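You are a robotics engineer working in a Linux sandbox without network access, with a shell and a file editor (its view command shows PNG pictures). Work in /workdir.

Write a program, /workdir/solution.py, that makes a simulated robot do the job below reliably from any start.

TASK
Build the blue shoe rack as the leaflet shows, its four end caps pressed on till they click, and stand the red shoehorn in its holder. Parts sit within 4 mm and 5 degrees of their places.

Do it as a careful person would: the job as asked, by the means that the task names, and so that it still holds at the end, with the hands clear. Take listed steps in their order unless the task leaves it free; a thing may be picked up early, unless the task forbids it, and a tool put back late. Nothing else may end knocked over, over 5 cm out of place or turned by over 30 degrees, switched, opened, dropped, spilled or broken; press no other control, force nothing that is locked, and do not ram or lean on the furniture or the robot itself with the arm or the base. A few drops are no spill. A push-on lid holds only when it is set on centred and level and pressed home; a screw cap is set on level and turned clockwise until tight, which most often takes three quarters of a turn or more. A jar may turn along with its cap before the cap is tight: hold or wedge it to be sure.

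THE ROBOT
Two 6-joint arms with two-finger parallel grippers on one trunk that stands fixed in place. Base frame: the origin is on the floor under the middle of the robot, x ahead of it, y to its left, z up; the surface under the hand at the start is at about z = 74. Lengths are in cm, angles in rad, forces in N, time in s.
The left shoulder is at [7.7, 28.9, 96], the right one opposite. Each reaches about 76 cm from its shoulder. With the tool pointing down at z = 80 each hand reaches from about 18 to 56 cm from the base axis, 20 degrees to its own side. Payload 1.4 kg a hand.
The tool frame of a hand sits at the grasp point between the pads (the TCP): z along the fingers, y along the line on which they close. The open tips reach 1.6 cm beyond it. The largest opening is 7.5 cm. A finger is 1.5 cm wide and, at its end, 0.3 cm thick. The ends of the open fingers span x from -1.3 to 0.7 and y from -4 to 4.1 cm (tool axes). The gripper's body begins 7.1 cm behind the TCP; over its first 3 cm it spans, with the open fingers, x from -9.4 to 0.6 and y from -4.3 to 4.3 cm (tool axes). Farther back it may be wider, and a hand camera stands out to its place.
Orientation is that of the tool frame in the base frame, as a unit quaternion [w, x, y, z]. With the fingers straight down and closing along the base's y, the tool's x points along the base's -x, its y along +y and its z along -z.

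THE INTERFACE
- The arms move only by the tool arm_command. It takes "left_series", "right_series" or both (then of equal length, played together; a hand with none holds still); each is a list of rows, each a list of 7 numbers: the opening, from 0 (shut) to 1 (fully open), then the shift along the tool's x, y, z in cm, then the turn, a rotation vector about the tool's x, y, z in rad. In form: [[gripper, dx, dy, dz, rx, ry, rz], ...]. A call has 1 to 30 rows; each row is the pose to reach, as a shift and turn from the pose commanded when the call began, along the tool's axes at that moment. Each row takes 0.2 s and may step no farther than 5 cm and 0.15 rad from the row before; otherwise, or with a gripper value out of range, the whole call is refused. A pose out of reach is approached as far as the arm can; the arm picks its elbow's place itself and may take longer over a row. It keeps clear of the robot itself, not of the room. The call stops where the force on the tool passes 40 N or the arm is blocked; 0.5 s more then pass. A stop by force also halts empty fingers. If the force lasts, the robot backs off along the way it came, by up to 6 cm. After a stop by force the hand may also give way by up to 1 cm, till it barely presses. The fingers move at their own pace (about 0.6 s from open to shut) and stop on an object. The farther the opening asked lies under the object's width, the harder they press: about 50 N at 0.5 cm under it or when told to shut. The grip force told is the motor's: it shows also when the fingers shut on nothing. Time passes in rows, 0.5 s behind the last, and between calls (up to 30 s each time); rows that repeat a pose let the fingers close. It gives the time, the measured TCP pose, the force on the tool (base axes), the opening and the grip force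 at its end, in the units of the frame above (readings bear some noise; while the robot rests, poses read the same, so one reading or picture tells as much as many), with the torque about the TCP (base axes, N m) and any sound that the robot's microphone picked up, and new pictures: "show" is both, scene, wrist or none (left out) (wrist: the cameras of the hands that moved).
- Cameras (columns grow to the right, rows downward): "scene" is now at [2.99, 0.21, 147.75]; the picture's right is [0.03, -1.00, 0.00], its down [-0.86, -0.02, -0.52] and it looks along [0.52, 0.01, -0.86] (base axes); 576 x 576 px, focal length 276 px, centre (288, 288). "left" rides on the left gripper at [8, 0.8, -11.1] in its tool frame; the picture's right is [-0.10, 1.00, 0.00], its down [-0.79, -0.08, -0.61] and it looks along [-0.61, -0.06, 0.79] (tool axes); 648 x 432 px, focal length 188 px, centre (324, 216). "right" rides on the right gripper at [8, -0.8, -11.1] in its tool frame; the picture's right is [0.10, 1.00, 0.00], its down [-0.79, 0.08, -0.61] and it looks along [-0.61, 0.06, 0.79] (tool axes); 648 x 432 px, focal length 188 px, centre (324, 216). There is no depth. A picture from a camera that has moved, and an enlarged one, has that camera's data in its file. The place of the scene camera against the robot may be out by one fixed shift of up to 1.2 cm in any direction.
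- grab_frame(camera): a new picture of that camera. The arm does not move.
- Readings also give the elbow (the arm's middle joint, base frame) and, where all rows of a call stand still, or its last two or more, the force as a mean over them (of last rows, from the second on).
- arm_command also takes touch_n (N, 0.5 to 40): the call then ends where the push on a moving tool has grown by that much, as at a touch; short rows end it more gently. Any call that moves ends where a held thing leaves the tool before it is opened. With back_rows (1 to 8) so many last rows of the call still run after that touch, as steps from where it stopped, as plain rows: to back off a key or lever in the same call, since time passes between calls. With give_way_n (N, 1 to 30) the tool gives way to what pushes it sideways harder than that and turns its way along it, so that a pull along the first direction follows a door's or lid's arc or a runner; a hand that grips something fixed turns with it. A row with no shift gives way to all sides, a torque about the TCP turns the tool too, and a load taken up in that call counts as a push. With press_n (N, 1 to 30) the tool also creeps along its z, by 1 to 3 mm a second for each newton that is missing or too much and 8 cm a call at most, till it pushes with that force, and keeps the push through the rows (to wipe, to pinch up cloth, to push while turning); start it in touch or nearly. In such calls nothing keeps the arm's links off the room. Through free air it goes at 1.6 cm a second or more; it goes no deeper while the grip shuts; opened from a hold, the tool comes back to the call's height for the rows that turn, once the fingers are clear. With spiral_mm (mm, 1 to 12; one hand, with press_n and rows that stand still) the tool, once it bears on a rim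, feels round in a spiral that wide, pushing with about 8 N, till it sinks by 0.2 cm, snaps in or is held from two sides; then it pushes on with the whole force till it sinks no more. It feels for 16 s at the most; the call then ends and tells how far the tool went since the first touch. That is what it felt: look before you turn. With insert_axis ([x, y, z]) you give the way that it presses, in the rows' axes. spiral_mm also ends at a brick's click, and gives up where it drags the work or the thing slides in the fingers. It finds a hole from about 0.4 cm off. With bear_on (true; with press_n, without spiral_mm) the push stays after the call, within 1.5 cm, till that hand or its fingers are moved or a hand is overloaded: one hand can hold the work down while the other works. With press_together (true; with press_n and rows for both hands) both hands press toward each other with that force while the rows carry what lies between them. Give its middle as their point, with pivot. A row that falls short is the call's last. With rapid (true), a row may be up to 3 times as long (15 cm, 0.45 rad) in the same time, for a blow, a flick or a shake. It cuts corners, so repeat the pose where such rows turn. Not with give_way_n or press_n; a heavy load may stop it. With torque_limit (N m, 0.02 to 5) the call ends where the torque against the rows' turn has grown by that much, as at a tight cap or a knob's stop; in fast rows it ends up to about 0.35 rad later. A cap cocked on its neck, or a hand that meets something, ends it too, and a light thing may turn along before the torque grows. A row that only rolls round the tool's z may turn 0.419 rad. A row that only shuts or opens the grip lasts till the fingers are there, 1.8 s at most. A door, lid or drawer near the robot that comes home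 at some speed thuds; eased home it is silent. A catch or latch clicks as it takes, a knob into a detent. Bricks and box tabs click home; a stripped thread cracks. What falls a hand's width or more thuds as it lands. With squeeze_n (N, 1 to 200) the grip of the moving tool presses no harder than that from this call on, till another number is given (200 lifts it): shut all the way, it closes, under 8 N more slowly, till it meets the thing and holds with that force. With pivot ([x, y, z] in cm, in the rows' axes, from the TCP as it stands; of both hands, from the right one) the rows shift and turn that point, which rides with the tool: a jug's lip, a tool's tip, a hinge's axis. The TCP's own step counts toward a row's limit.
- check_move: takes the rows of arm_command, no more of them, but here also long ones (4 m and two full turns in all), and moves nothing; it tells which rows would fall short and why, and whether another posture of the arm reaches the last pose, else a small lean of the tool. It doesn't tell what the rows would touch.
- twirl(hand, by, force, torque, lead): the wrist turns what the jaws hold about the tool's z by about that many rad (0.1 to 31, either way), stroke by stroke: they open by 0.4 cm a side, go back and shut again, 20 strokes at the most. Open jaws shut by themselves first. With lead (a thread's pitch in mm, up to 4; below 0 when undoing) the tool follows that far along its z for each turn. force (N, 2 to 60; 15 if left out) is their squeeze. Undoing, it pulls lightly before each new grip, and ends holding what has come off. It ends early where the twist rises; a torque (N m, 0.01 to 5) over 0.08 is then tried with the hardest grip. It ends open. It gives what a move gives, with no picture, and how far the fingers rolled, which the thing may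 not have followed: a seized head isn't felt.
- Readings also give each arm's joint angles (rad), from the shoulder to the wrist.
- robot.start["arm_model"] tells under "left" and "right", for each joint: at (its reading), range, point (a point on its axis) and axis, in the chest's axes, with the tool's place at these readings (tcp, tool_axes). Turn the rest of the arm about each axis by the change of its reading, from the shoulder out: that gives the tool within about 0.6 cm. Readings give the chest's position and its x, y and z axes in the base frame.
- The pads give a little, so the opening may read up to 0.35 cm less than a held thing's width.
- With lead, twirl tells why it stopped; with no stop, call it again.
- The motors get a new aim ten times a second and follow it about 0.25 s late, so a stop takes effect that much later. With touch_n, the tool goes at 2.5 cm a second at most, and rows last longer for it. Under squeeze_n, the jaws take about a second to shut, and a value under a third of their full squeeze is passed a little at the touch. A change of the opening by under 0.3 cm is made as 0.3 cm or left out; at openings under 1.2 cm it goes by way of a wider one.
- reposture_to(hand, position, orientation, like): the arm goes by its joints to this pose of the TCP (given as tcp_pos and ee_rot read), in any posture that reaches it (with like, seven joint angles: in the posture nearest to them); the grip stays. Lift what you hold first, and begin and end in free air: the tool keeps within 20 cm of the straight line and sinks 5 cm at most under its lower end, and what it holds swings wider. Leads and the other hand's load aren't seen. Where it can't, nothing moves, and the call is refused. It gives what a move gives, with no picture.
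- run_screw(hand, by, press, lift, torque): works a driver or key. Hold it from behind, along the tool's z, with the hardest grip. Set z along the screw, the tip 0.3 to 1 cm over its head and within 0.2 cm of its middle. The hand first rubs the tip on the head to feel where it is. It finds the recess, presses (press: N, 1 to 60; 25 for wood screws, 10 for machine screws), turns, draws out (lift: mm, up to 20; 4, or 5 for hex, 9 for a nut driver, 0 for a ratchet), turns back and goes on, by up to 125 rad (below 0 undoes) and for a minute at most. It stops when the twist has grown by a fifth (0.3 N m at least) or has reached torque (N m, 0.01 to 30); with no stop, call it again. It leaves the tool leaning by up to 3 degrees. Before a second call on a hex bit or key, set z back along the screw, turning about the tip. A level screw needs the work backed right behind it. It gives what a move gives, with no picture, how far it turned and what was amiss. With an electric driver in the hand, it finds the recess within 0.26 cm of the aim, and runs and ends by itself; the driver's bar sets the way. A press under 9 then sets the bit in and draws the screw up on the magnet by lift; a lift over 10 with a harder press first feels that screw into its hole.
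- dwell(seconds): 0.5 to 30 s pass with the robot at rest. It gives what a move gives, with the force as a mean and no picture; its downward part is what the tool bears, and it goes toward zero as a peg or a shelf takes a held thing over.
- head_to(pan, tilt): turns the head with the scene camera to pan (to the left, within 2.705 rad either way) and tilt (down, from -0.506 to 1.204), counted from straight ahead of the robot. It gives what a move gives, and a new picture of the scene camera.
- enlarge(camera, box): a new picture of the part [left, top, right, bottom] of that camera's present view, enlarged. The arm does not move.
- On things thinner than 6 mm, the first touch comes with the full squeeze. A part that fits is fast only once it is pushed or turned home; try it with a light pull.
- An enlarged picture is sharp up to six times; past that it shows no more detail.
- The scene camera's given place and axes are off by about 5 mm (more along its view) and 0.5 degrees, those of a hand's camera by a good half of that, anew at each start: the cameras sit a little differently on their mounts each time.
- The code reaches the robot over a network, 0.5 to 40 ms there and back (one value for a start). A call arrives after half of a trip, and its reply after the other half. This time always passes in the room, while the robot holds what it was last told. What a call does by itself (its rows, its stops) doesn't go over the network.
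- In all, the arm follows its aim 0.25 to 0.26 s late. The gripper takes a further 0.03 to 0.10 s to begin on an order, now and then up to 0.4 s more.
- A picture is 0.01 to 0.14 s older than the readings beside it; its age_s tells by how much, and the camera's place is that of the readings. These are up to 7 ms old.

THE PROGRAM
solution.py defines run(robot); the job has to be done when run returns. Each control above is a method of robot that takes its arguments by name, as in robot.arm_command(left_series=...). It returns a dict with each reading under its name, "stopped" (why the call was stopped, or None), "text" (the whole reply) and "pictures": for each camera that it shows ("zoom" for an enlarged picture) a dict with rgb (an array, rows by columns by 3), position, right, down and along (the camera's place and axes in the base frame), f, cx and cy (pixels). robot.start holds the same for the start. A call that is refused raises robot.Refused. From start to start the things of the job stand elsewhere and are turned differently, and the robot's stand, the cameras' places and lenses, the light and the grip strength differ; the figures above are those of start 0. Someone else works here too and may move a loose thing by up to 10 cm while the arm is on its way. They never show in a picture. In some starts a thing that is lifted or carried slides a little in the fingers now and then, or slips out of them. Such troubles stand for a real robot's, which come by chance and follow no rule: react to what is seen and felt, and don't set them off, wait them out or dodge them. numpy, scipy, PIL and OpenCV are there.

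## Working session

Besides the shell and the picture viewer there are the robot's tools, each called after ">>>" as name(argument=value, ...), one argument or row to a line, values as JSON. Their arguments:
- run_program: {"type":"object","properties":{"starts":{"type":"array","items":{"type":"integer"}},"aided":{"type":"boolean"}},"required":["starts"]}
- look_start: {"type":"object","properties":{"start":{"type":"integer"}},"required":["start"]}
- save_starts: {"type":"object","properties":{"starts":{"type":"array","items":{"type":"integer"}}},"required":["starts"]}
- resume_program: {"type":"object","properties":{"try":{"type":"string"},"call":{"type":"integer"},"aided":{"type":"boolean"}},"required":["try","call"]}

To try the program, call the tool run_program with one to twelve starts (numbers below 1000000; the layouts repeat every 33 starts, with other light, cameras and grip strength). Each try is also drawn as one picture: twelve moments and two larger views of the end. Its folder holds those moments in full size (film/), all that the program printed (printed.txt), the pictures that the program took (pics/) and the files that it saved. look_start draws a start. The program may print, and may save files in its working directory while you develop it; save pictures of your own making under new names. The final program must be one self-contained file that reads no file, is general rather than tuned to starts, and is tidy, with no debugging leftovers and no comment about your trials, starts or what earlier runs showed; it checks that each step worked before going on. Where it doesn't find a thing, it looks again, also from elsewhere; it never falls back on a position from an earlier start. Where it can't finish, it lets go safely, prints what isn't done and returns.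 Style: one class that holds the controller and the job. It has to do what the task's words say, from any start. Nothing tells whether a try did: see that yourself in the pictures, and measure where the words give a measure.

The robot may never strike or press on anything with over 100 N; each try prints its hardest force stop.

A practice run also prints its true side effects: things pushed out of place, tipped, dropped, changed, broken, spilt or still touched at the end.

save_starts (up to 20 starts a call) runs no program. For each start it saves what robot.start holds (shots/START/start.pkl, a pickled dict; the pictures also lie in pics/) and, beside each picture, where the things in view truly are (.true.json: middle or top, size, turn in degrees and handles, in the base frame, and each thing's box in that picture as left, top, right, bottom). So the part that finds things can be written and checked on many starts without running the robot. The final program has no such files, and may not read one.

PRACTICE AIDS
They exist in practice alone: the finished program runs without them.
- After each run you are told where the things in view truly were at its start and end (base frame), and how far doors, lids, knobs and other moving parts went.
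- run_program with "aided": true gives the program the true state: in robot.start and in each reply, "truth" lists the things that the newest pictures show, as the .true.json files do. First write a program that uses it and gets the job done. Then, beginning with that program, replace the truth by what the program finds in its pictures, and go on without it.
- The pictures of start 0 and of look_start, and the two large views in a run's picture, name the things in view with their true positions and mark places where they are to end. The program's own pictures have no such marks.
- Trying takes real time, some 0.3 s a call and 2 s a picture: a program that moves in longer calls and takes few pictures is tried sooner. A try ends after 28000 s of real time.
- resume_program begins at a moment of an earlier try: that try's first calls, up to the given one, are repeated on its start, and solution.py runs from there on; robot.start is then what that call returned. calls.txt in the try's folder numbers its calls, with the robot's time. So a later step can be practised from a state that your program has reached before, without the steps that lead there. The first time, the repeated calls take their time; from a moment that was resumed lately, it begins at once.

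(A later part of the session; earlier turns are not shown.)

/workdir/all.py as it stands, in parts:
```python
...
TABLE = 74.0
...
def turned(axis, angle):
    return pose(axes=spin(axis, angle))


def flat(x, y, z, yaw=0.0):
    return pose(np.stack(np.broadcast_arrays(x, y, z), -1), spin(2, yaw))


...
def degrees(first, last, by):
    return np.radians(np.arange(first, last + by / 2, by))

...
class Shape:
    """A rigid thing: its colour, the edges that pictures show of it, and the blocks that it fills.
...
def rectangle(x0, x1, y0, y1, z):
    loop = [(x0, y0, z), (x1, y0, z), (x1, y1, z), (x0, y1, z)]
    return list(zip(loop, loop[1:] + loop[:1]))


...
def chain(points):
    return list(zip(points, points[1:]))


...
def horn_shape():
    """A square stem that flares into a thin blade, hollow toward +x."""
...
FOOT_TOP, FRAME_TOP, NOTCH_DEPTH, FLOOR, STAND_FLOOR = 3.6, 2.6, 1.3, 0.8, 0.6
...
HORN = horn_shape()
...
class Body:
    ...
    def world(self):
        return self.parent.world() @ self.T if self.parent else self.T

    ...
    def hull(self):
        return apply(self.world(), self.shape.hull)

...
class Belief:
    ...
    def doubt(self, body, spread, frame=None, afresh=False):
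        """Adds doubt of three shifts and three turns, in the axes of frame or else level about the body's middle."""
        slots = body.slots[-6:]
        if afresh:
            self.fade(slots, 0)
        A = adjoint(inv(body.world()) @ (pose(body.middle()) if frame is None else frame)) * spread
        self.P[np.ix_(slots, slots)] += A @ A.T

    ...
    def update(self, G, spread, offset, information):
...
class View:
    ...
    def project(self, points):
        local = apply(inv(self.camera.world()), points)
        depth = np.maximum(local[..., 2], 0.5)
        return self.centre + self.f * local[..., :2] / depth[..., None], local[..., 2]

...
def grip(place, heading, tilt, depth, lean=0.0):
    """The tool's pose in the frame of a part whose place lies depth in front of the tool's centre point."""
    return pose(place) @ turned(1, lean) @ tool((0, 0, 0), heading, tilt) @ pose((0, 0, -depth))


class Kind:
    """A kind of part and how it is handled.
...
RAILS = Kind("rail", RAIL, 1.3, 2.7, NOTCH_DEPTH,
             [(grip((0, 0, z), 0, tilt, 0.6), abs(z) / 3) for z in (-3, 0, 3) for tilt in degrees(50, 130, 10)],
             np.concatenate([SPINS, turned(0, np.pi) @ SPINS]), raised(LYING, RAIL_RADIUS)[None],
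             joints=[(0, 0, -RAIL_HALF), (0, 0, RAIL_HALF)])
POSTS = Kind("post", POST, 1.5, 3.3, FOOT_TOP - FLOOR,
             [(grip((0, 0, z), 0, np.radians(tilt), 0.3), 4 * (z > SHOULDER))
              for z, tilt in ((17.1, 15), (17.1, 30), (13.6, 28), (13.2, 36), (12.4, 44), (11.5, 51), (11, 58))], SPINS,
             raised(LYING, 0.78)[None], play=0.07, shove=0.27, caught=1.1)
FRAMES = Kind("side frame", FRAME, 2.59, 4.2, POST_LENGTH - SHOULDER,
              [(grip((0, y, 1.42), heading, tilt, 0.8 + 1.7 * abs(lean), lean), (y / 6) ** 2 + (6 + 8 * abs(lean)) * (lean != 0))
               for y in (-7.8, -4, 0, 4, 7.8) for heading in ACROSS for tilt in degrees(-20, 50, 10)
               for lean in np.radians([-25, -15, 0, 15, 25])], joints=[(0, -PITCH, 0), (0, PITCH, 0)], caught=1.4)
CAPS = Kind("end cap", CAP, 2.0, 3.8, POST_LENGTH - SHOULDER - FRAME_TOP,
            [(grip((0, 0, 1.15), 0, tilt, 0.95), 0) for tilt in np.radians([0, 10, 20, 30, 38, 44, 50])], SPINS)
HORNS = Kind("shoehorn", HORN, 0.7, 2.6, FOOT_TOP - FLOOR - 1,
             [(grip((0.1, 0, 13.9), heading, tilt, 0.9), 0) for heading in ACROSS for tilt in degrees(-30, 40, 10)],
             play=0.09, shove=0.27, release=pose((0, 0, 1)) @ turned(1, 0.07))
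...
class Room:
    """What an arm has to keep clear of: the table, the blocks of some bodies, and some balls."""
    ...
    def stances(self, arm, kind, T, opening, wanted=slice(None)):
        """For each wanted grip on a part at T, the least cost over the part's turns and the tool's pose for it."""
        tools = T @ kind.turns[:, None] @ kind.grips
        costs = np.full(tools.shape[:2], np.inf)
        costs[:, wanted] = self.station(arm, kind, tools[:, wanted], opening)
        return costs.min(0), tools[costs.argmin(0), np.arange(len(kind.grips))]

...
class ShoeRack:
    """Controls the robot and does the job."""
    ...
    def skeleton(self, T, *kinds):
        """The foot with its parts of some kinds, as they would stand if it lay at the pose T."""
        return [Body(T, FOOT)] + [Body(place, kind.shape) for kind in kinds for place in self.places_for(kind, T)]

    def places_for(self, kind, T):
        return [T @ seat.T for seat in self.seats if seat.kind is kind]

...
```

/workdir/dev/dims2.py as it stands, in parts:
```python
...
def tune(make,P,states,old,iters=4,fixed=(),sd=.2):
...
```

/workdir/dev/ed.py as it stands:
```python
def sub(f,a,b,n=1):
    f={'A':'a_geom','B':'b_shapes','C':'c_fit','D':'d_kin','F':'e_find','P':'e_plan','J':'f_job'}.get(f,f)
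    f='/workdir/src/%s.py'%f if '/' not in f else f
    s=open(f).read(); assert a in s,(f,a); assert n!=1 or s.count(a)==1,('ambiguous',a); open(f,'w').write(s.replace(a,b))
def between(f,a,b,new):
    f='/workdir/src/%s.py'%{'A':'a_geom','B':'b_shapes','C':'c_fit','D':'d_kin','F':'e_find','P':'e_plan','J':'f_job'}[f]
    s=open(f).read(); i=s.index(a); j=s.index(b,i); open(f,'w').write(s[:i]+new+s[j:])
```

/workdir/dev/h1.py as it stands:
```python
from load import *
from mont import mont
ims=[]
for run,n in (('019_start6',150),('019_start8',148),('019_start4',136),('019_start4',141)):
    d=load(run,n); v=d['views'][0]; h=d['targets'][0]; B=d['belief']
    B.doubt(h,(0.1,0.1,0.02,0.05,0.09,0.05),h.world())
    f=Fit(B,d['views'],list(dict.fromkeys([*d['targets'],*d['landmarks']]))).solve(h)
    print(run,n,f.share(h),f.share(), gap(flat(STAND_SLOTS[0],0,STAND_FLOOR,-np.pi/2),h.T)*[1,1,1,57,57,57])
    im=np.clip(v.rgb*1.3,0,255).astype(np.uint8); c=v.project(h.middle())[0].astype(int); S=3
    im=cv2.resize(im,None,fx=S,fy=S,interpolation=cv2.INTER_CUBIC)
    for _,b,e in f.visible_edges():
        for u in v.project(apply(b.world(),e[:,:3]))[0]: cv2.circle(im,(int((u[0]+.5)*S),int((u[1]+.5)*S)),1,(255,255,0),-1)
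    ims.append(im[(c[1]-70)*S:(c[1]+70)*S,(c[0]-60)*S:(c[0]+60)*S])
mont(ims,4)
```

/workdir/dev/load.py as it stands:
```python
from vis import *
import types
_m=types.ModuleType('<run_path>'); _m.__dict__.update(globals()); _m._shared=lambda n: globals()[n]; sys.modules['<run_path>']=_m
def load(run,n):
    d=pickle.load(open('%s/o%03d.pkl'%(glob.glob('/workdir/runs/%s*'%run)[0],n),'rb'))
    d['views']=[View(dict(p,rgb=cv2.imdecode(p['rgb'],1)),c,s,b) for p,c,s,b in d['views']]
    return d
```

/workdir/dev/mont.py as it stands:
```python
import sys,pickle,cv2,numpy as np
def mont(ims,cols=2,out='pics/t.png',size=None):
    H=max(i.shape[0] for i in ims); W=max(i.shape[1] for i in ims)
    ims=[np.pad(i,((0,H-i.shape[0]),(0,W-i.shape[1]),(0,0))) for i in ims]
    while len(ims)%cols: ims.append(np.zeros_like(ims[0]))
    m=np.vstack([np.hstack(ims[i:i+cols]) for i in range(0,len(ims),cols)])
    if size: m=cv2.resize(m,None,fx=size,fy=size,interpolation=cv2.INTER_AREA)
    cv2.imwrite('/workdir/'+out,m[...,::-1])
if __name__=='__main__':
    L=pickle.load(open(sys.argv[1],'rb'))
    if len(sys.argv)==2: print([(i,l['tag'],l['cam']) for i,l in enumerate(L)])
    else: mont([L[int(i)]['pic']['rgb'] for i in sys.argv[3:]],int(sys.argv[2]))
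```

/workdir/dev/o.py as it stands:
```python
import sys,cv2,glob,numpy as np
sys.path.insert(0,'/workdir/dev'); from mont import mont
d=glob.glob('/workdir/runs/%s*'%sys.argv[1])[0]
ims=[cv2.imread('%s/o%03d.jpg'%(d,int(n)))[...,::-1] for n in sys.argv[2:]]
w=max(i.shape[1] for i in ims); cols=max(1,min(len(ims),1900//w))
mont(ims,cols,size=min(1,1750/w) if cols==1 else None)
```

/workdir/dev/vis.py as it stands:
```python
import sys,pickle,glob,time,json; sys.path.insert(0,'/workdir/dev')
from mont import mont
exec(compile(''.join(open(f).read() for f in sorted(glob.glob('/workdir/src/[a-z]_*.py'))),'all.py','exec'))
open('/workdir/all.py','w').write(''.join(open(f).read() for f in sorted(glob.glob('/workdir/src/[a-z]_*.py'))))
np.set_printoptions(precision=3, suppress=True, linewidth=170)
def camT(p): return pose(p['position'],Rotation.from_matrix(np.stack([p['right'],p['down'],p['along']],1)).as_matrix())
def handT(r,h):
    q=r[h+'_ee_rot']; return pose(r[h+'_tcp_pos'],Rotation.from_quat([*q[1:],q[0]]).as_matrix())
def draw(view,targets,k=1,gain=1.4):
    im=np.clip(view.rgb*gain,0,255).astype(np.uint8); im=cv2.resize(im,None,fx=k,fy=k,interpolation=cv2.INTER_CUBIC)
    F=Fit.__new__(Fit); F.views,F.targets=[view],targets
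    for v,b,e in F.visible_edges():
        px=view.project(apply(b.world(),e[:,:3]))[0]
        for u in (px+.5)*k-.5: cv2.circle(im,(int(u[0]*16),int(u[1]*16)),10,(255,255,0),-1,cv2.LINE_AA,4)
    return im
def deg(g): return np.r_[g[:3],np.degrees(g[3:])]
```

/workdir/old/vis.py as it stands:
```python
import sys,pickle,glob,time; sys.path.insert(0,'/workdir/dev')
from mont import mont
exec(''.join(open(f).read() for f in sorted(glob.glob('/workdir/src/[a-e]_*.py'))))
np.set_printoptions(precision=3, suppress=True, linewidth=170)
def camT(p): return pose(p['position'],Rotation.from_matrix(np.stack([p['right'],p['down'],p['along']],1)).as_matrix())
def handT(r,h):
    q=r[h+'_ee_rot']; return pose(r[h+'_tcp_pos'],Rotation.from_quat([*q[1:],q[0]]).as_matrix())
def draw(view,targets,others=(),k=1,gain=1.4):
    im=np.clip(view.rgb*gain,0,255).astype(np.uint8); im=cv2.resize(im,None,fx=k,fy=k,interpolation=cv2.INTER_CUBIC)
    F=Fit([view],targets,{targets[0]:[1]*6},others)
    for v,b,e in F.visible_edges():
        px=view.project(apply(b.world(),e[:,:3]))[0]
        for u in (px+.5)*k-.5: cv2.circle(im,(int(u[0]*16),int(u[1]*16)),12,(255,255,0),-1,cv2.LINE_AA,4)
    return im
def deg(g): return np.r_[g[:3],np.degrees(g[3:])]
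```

View /workdir/pics/t.png

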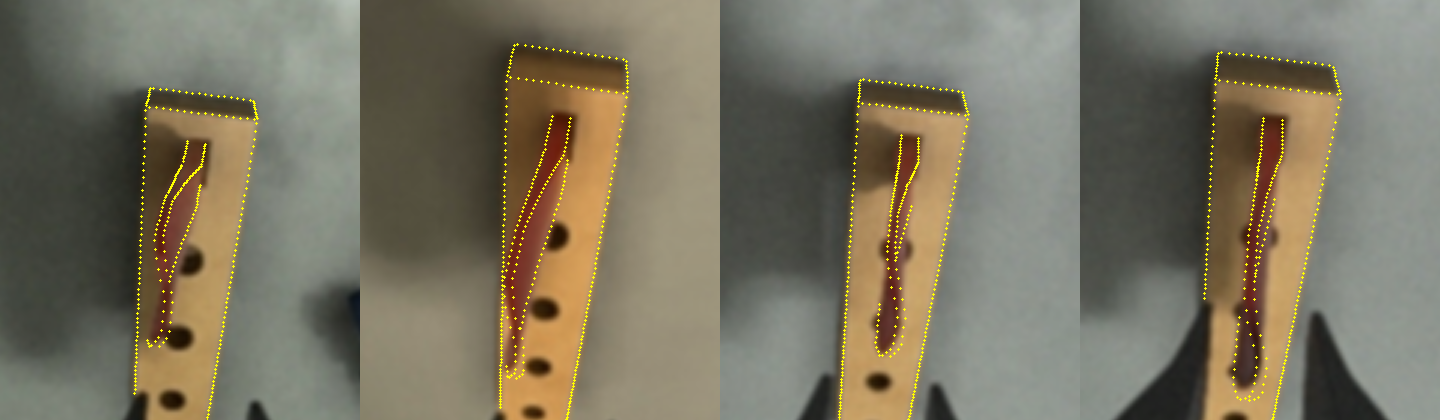

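```bash
cd /workdir/dev && cat >> load.py <<'E'
import zlib
def ck(run,n):
    job=ShoeRack.__new__(ShoeRack); job.__dict__.update(pickle.loads(zlib.decompress(open('%s/ck%04d.pkl'%(glob.glob('/workdir/runs/%s*'%run)[0],n),'rb').read()))); return job
E
cat > r1.py <<'E'
from load import *
job=ck('019_start4',29)
for a in job.arms: a.errors[:]=0; a.errors[a.SAG]=0,0,0,.014,.014,0
print(job.right.low,job.right.high)
H2=Kind("shoehorn", HORN, 3.55, 5.4, FOOT_TOP - FLOOR,[(grip((0.45, 0, 12.2), heading, tilt, 0.6), 0) for heading in (0,np.pi) for tilt in degrees(-30, 50, 10)])
def cost(kind,T,bodies,arms):
    best=(np.inf,0)
    for a in arms:
        c,t=Room(bodies+job.scenery[:1]).stances(a,kind,T,kind.slack); c=c+kind.costs
        best=min(best,(c.min(),np.degrees(np.arccos(-t[c.argmin()][2,2]))))
    return best
for yaw in (-70,-50,-30):
  for x in (34,38,42):
    for y in (-12,-5,2):
        T=flat(x,y,TABLE,np.radians(yaw)); T2=T@turned(2,np.pi)
        sk=job.skeleton(T,POSTS); sk2=job.skeleton(T,POSTS,FRAMES); 
        s='%d %d %3d|'%(yaw,x,y)
        s+=' post '+' '.join('%4.1f'%cost(POSTS,p,sk[:1],[job.right])[0] for p in job.places_for(POSTS,T))
        s+=' frame '+' '.join('%4.1f'%cost(FRAMES,p,sk,[job.right])[0] for p in job.places_for(FRAMES,T))
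        s+=' cap '+' '.join('%4.1f/%2.0f'%cost(CAPS,p,sk2,[job.right]) for p in job.places_for(CAPS,T))
        s+=' rail '+' '.join('%4.1f'%cost(RAILS,p,sk2,[job.left])[0] for p in job.places_for(RAILS,T)[4::3])
        s+=' horn '+' '.join('%4.1f/%2.0f'%cost(H2,job.places_for(HORNS,t)[0],job.skeleton(t,POSTS,FRAMES,CAPS),[job.right]) for t in (T,T2))
        print(s,flush=True)
E
python3 r1.py
```

```text
[-2.583 -1.536  0.035 -1.536  0.035 -2.059] [3.019 2.059 3.054 1.536 3.107 2.059]
-70 34 -12| post  0.4  0.4  0.4  0.4 frame  0.2  0.0 cap  0.6/10  1.2/20  0.6/10  1.2/20 rail  0.2  0.4 horn  0.3/10  1.6/ 0
-70 34  -5| post  0.4  0.4  0.4  0.4 frame  0.2  0.0 cap  0.6/10  1.7/30  0.6/10  1.2/20 rail  0.2  0.2 horn  0.3/10  inf/ 0
-70 34   2| post  0.4  0.6  0.4  0.4 frame  0.4  0.2 cap  1.2/20  2.4/38  0.6/10  1.2/20 rail  0.0  0.2 horn  0.3/10  inf/ 0
-70 38 -12| post  0.4  0.4  0.4  0.4 frame  0.2  0.1 cap  0.6/10  1.7/30  0.6/10  1.2/20 rail  0.4  0.9 horn  0.3/10  inf/ 0
-70 38  -5| post  0.4  0.6  0.4  0.4 frame  0.3  0.2 cap  0.9/10  2.1/38  0.6/10  1.2/20 rail  0.2  0.4 horn  0.3/10  inf/ 0
-70 38   2| post  0.4  0.8  0.4  0.4 frame  0.8  0.2 cap  1.2/20  2.4/44  0.6/10  1.7/30 rail  0.2  0.2 horn  0.3/10  inf/ 0
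-70 42 -12| post  0.4  0.4  0.4  0.4 frame  0.2  0.2 cap  0.6/10  1.7/30  0.6/10  1.7/30 rail  0.4  1.6 horn  0.5/10  inf/ 0
-70 42  -5| post  0.4  0.6  0.4  0.4 frame  0.4  0.2 cap  1.2/20  2.1/38  0.6/10  1.7/30 rail  0.2  0.4 horn  0.3/10  inf/ 0
-70 42   2| post  0.4  1.1  0.4  0.4 frame  0.8  0.2 cap  1.2/20  2.6/50  0.6/10  1.7/30 rail  0.2  0.4 horn  0.3/10  inf/ 0
-50 34 -12| post  4.1  0.4  0.4  0.4 frame  0.0  0.2 cap  0.6/10  1.2/20  0.6/10  1.2/20 rail  0.4  0.3 horn  0.9/10  0.8/10
-50 34  -5| post  4.1  0.4  0.4  0.4 frame  0.2  0.2 cap  0.6/10  1.3/20  0.6/10  1.2/20 rail  0.2  0.2 horn  0.6/10  2.3/ 0
-50 34   2| post  4.1  0.6  0.4  0.4 frame  0.2  0.2 cap  0.6/10  2.1/38  0.6/10  1.7/30 rail  0.1  0.2 horn  0.6/10  inf/ 0
-50 38 -12| post  0.4  0.4  0.4  0.4 frame  0.1  0.2 cap  0.6/10  1.2/20  0.6/10  1.7/30 rail  0.4  0.4 horn  1.6/ 0  1.2/10
-50 38  -5| post  0.4  0.4  0.4  0.4 frame  0.2  0.2 cap  0.6/10  1.7/30  0.6/10  1.7/30 rail  0.2  0.2 horn  1.6/ 0  inf/ 0
-50 38   2| post  0.4  0.6  0.4  0.6 frame  0.4  0.2 cap  0.7/10  2.1/38  0.6/10  2.1/38 rail  0.2  0.2 horn  1.6/ 0  inf/ 0
-50 42 -12| post  0.4  0.4  0.4  0.4 frame  0.2  0.2 cap  0.6/10  1.2/20  0.6/10  1.7/30 rail  1.0  1.0 horn  1.7/ 0  1.6/ 0
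-50 42  -5| post  0.4  0.4  0.4  0.6 frame  0.2  0.2 cap  0.6/10  1.7/30  0.6/10  2.1/38 rail  0.2  0.4 horn  2.1/ 0  inf/ 0
-50 42   2| post  0.4  0.8  0.4  0.8 frame  0.4  0.4 cap  1.1/10  2.4/44  0.8/10  2.4/44 rail  0.2  0.2 horn  inf/ 0  inf/ 0
-30 34 -12| post  4.1  0.4  0.4  0.4 frame  0.0  0.2 cap  0.6/10  0.6/10  0.6/10  1.3/20 rail  0.5  0.2 horn  1.6/ 0  inf/ 0
-30 34  -5| post  4.1  0.4  0.4  0.4 frame  0.1  0.2 cap  0.6/10  1.2/20  0.6/10  1.7/30 rail  0.2  0.2 horn  1.6/ 0  inf/ 0
-30 34   2| post  4.1  0.4  0.4  0.6 frame  0.2  0.3 cap  0.6/10  1.7/30  0.7/10  2.1/38 rail  0.2  0.1 horn  3.0/ 0  inf/ 0
-30 38 -12| post  0.4  0.4  0.4  0.4 frame  0.0  0.4 cap  0.6/10  1.1/10  0.7/10  1.7/30 rail  0.9  0.4 horn  inf/ 0  1.6/ 0
-30 38  -5| post  0.4  0.4  0.4  0.6 frame  0.1  0.4 cap  0.6/10  1.2/20  1.2/20  2.1/38 rail  0.2  0.2 horn  inf/ 0  1.6/ 0
-30 38   2| post  0.4  0.4  0.4  0.8 frame  0.2  0.4 cap  0.6/10  1.7/30  1.2/20  2.4/44 rail  0.2  0.2 horn  inf/ 0  inf/ 0
-30 42 -12| post  0.4  0.4  0.4  0.6 frame  0.0  0.4 cap  0.6/10  1.2/20  1.2/20  2.1/38 rail  1.5  0.4 horn  inf/ 0  0.3/10
-30 42  -5| post  0.4  0.4  0.4  0.8 frame  0.2  0.4 cap  0.6/10  1.3/20  1.2/20  2.4/44 rail  0.4  0.2 horn  inf/ 0  0.6/10
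-30 42   2| post  0.4  0.6  0.4  0.9 frame  0.2  0.8 cap  0.6/10  2.1/38  1.2/20  3.0/50 rail  0.2  0.2 horn  inf/ 0  inf/ 0
```

```bash
cd /workdir && sed -n '/fit_part shoehorn(15.8 -4.0 0.8|0) c814/,$p' runs/019_start4/log.txt | cut -c1-170; python3 dev/o.py 019_start4 143 145
```

```text
  138 fit_part shoehorn(15.8 -4.0 0.8|0) c814
  138  pick Plan(1.6 right HORN@(46.2 -27.6 89.4|h10 t11 l2) ->(45.7 -13.9 75.8|-50)) c814
  138   path right 2 to (45.4 -27.9 94.3|h10 t11 l2) gaps [2.5 2.5]
  138   obs#140 OK HORN 0.58/124 STAND 0.99/205 moved 0.12  | HORN err [-0.34 -0.01 -0.02]
  138   settle x1 [-0.19  0.02  0.  ]
  138   obs#141 FAIL HORN 0.53/129 STAND 0.99/177 moved 0.00  | HORN err [-0.34 -0.01 -0.02]
  138   settle x1 [-0.01  0.13  0.03]
  138   fingers 0 -> 0.68 F [-6.2 -1.1  0.7]
  138  checkpoint 823 insert
  138  insert right shoehorn(15.8 -4.0 0.8|0) c823
  138   path right 2 to (46.3 -14.8 94.3|h40 t11 l4) gaps [0.93 1.41]
  144   obs#142 OK FOOT 0.82/1709 HORN 0.71/376 POST 0.88/66 moved 0.22 0.11  | HORN err [-0.13 -0.04  0.16]
  144   miss 0.79 [0.37 0.07 2.33]
  144   settle x5 [0.3  0.09 0.25]
  148   obs#143 OK FOOT 0.82/1609 HORN 0.75/380 POST 0.92/63 moved 0.11 0.02  | HORN err [-0.11 -0.09  0.21]
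  148   miss 0.28 [0.22 0.17 0.2 ]
  149   settle x3 [ 0.06  0.05 -0.13]
  153   obs#144 OK FOOT 0.81/1605 HORN 0.78/379 POST 0.87/62 moved 0.07 0.01  | HORN err [-0.11 -0.06  0.24]
  153   miss 0.08 [-0.01  0.06 -0.17]
  153   LOWER shoehorn from [-0.01  0.06  0.18] got 1.26 of 1.8 trail [-0.15 -0.04  0.54] F [7.7 3.  1. ] -> [ 4.   2.  10.8]
  153  checkpoint 847 let_go
  153  let_go right FOOT(38.6 0.8 74.0|-50) c847
  153   fingers 1.7 -> 1.67 F [0.  0.4 2.1]
  158  obs#145 OK FOOT 0.80/1733 HORN 0.79/298 POST 0.94/78 moved 0.03 0.19  | HORN err [-0.18  0.04 -0.08]
  159  miss 0.14 [-0.11 -0.05 -0.06]
  159 path right 2 to (36.0 -31.0 114.0|h0 t54 l0) gaps [2.07 2.5 ]
  159 end calls 855
```

View /workdir/pics/t.png

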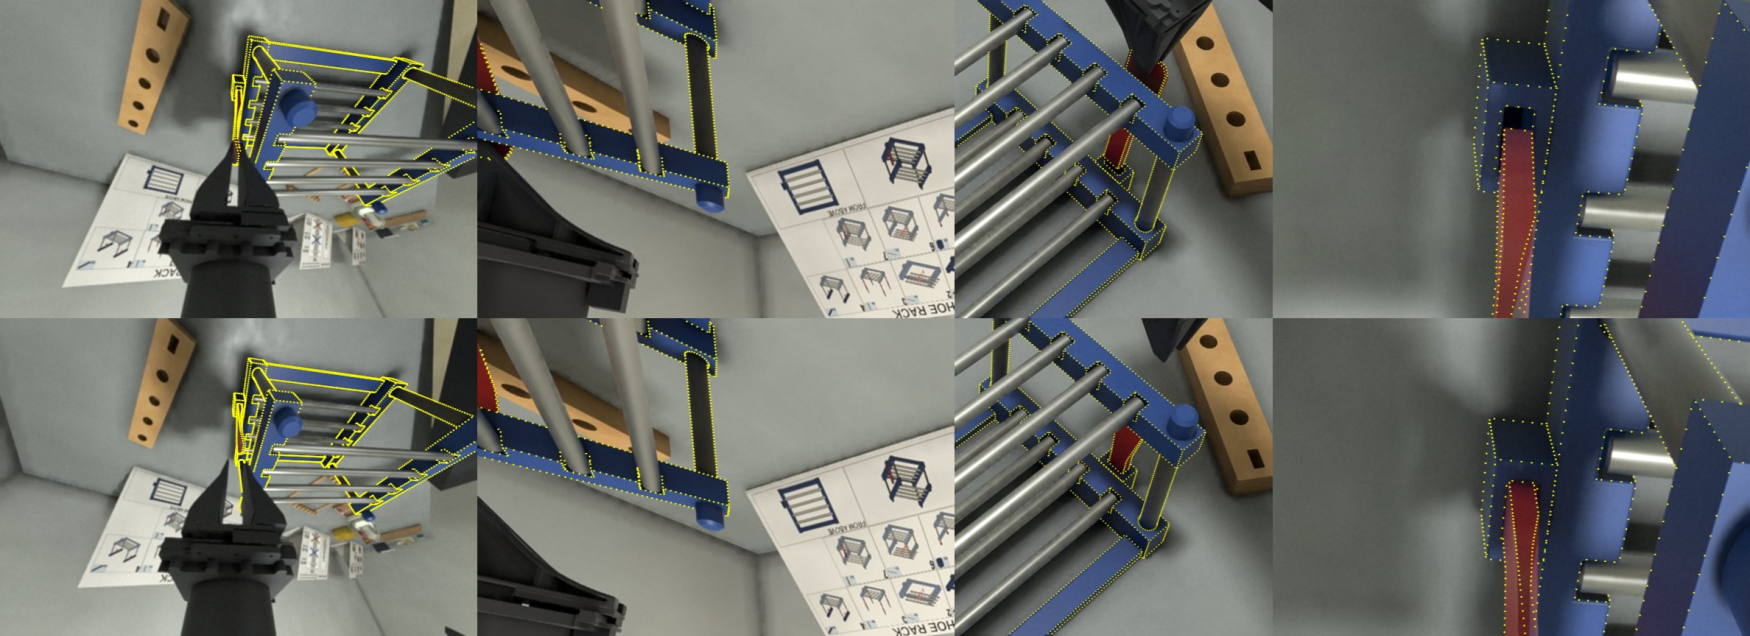

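```bash
cd /workdir/dev && cat > e1.py <<'E'
from ed import *
# --- horn model
between('B','def horn_shape():','def finger_shape','''def horn_shape():
    """A square stem that flares into a thin blade, hollow toward +x. Each slice gives its height, rim and back."""
    slices = [(0, 0.39, 0.88, -0.39, 0.88), (4.93, 0.39, 0.88, -0.39, 0.88), (8.0, 0.5, 1.35, -0.3, 0),
              (11.08, 0.6, 1.78, -0.3, 0), (13.66, 0.61, 1.8, -0.3, 0), (14.6, 0.41, 1.47, -0.3, 0), (14.98, 0.08, 0.68, -0.25, 0)]
    rims, backs = ([[(row[k], side * row[k + 1], row[0]) for row in slices] for side in (-1, 1)] for k in (1, 3))
    lines = chain(rims[0] + rims[1][::-1]) + [back[:2] for back in backs] + chain(backs[0][2:])
    solids = [[rail[k] for rail in rims + backs for k in (n, n + 1)] for n in range(len(slices) - 1)]
    return Shape("red", [[(-0.39, -0.88, 0), (0.39, 0.88, 7)], [(-0.35, -1.8, 7), (0.55, 1.8, 15)]],
                 lines=lines + rectangle(-0.39, 0.39, -0.88, 0.88, 0), solids=solids)


''')
E
python3 e1.py; cat dims2.py | head -50; python3 h1.py
```

```text
from load import *
from scipy.spatial import cKDTree
def tune(make,P,states,old,iters=4,fixed=(),sd=.2):
    names=[k for k in P if k not in fixed]
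    for d in states: d['mine']=[b for b in d['things'] if b.shape is old]
    for it in range(iters):
        S=make(**P); Sp=[make(**{**P,k:P[k]+.002}) for k in names]
        H=np.eye(len(names))/sd**2; g=np.zeros(len(names)); sh=[]
        for d in states:
            for b in d['mine']: b.shape=S
            F=d.setdefault('fit',None) or Fit(d['belief'],d['views'],list(dict.fromkeys([*d['targets'],*d['landmarks']]))).search()
            d['fit']=F; F.stiffness=np.linalg.inv(F.spread*4); F.refine(); sh.append(F.share(*d['mine']))
            Js,Ps,Ws,rs=[],[],[],[]
            for v,b,e in F.visible_edges():
                px,n,dep,M=F.linearise(v,b,e); J=np.einsum('ni,nik->nk',n,M); eye=apply(inv(b.world()),v.camera.world()[:3,3])
                Jp=np.zeros((len(e),len(names)))
                if b.shape is S:
                  for j,s in enumerate(Sp):
                    o=s.outline(eye); dist,i=cKDTree(o[:,:3]).query(e[:,:3])
                    Jp[:,j]=np.where(dist<.02,((v.project(apply(b.world(),o[i,:3]))[0]-px)*n).sum(1)/.002,0)
                sc=v.f/dep; wide=np.ceil(max(3,.15*np.median(sc)))
                w,st=Fit.nearby_edges(v,b.shape.colour,px,n,wide); noise=np.hypot(.4,.025*sc)
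                W=np.clip((st-.015)/.05,0,1)*(st/(st[:,:1]+1e-9))/(1+(w/(noise[:,None]*(4 if it<2 else 2)))**2)**2
                k=W.argmax(1); rs.append(w[np.arange(len(k)),k]); Ws.append(W.max(1)/noise**2); Js.append(J); Ps.append(Jp)
            J,Jp,W,r=map(np.concatenate,(Js,Ps,Ws,rs))
            A=np.linalg.inv(J.T@(J*W[:,None])+F.stiffness); C=Jp.T@(J*W[:,None])
            H+=Jp.T@(Jp*W[:,None])-C@A@C.T; g+=Jp.T@(W*r)-C@A@(J.T@(W*r))
        dd=np.linalg.solve(H,g)
        for k,x in zip(names,dd): P[k]+=x
        print(it,round(np.mean(sh),3),{k:round(float(P[k]),3) for k in names},flush=True)
    return P
def bar(x,inward,z0,h,w,dep,hw,back,L,n1,n2):
    N=(-n2,-n1,n1,n2); bk,fr=sorted((x-back*inward,x-hw*inward)),sorted((x-back*inward,x+hw*inward))
    ends=[-L]+[y+s*w/2 for y in N for s in(-1,1)]+[L]
    return [[(bk[0],-L,z0),(bk[1],L,h)],[(fr[0],-L,z0),(fr[1],L,h-dep)]]+[[(fr[0],a,h-dep),(fr[1],b,h)] for a,b in zip(ends[::2],ends[1::2])]
if __name__=='__main__':
    def foot(span,hs,pitch,z0,h,w,dep,hw,back,L,n1,n2,cy,cw,ch,cz,h0,h1,hx,hz,r,rz,sx,sy,sw,sl):
        return Shape('blue',boxes=bar(span,-1,z0,h,w,dep,hw,back,L,n1,n2)+bar(-span,1,z0,h,w,dep,hw,back,L,n1,n2)+[[(hw-span,y-cw,cz),(span-hw,y+cw,ch)] for y in(-cy,cy)]+[[(span+hw,h0,z0),(hx,h1,hz)]],
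            rings=[(x,y,rz,r) for x in(-hs,hs) for y in(-pitch,pitch)],lines=rectangle(sx-sw,sx+sw,sy-sl,sy+sl,hz+.01))
    P=dict(span=13.5,hs=13.5,pitch=9.8,z0=0.,h=3.44,w=1.4,dep=1.28,hw=1.28,back=0.,L=11.16,n1=2.0,n2=6.0,cy=9.8,cw=1.06,ch=1.0,cz=0.,h0=-5.57,h1=-2.43,hx=16.66,hz=3.41,r=.83,rz=3.46,sx=15.75,sy=-4.,sw=.46,sl=.96)
    import re
    states=[]
    for run in ('015_start8','015_start4'):
        ns=[int(m.group(1)) for m in re.finditer(r'obs#(\d+) OK FOOT',open('/workdir/runs/%s/log.txt'%run).read()) if int(m.group(1))<63]
        states+=[load(run,n) for n in ns[::2]]
    print(len(states))
    tune(foot,P,states,FOOT,5,fixed=('pitch',))
019_start6 150 0.6136363636363636 0.8714285714285714 [-0.006  0.017 -0.001 -0.539  3.246 -1.109]
019_start8 148 0.7526881720430108 0.8992805755395683 [-0.017  0.034 -0.001 -2.916  3.899 -3.6  ]
019_start4 136 0.6020408163265306 0.865625 [-0.016 -0.005  0.003 -0.38   2.642 -0.449]
019_start4 141 0.5773195876288659 0.8467153284671532 [-0.     0.001 -0.004 -1.846  2.654  0.072]
```

```bash
cd /workdir/dev && cat > h2.py <<'E'
from dims2 import *
def horn(t,w,z1,x2,w2,x3,w3,x4,w4,x5,w5,x6,w6,z6,b2,b3,b4,b5):
    slices = [(0, t, w, -t, w), (z1, t, w, -t, w), (8.0, x2, w2, b2, 0),(11.08, x3, w3, b3, 0), (13.66, x4, w4, b4, 0), (14.6, x5, w5, b5, 0), (z6, x6, w6, b5, 0)]
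    rims, backs = ([[(row[k], side * row[k + 1], row[0]) for row in slices] for side in (-1, 1)] for k in (1, 3))
    lines = chain(rims[0] + rims[1][::-1]) + [back[:2] for back in backs] + chain(backs[0][2:])
    solids = [[rail[k] for rail in rims + backs for k in (n, n + 1)] for n in range(len(slices) - 1)]
    return Shape("red", [[(-0.39, -0.88, 0), (0.39, 0.88, 7)], [(-0.35, -1.8, 7), (0.55, 1.8, 15)]], lines=lines + rectangle(-t, t, -w, w, 0), solids=solids)
P=dict(t=.39,w=.88,z1=4.93,x2=.5,w2=1.35,x3=.6,w3=1.78,x4=.61,w4=1.8,x5=.41,w5=1.47,x6=.08,w6=.68,z6=14.98,b2=-.3,b3=-.2,b4=-.2,b5=-.2)
states=[load('019_start4',n) for n in (140,141,142,143,144,145)]+[load('019_start6',150),load('019_start8',148)]
for d in states:
    h=[b for b in d['things'] if b.shape is HORN][0]; d['belief'].doubt(h,(0.05,0.05,0.02,0.03,0.06,0.03) if len(d['views'])==1 else (.03,.03,.03,.01,.01,.01),h.world())
tune(horn,P,states,HORN,5,fixed=('z1',),sd=.1)
ims=[]
for d,k in ((states[3],0),(states[5],0),(states[2],2),(states[7],0),(states[1],0)):
    v=d['views'][k]; h=d['mine'][0]; px=v.project(h.hull())[0]; c=(px.min(0)+px.max(0))/2; S=max(1,min(7,int(700/np.ptp(px[:,1]))))
    im=draw(v,[h],S,1.8); c=(c*S).astype(int); ims.append(im[max(0,c[1]-380):c[1]+380,max(0,c[0]-130):c[0]+130])
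mont(ims,5)
E
python3 h2.py
```

```text
0 0.773 {'t': 0.413, 'w': 0.896, 'x2': 0.433, 'w2': 1.387, 'x3': 0.593, 'w3': 1.792, 'x4': 0.628, 'w4': 1.816, 'x5': 0.397, 'w5': 1.435, 'x6': 0.123, 'w6': 0.657, 'z6': 14.959, 'b2': -0.3, 'b3': -0.172, 'b4': -0.123, 'b5': -0.152}
1 0.805 {'t': 0.417, 'w': 0.897, 'x2': 0.422, 'w2': 1.401, 'x3': 0.588, 'w3': 1.805, 'x4': 0.627, 'w4': 1.822, 'x5': 0.418, 'w5': 1.416, 'x6': 0.133, 'w6': 0.659, 'z6': 15.061, 'b2': -0.309, 'b3': -0.16, 'b4': -0.105, 'b5': -0.122}
2 0.806 {'t': 0.414, 'w': 0.897, 'x2': 0.423, 'w2': 1.409, 'x3': 0.581, 'w3': 1.811, 'x4': 0.628, 'w4': 1.83, 'x5': 0.421, 'w5': 1.422, 'x6': 0.137, 'w6': 0.665, 'z6': 15.071, 'b2': -0.315, 'b3': -0.163, 'b4': -0.101, 'b5': -0.121}
3 0.807 {'t': 0.413, 'w': 0.897, 'x2': 0.423, 'w2': 1.411, 'x3': 0.578, 'w3': 1.814, 'x4': 0.625, 'w4': 1.837, 'x5': 0.424, 'w5': 1.422, 'x6': 0.143, 'w6': 0.681, 'z6': 15.066, 'b2': -0.32, 'b3': -0.16, 'b4': -0.101, 'b5': -0.12}
4 0.806 {'t': 0.413, 'w': 0.898, 'x2': 0.422, 'w2': 1.413, 'x3': 0.577, 'w3': 1.815, 'x4': 0.625, 'w4': 1.839, 'x5': 0.422, 'w5': 1.423, 'x6': 0.141, 'w6': 0.68, 'z6': 15.065, 'b2': -0.323, 'b3': -0.162, 'b4': -0.102, 'b5': -0.124}
```

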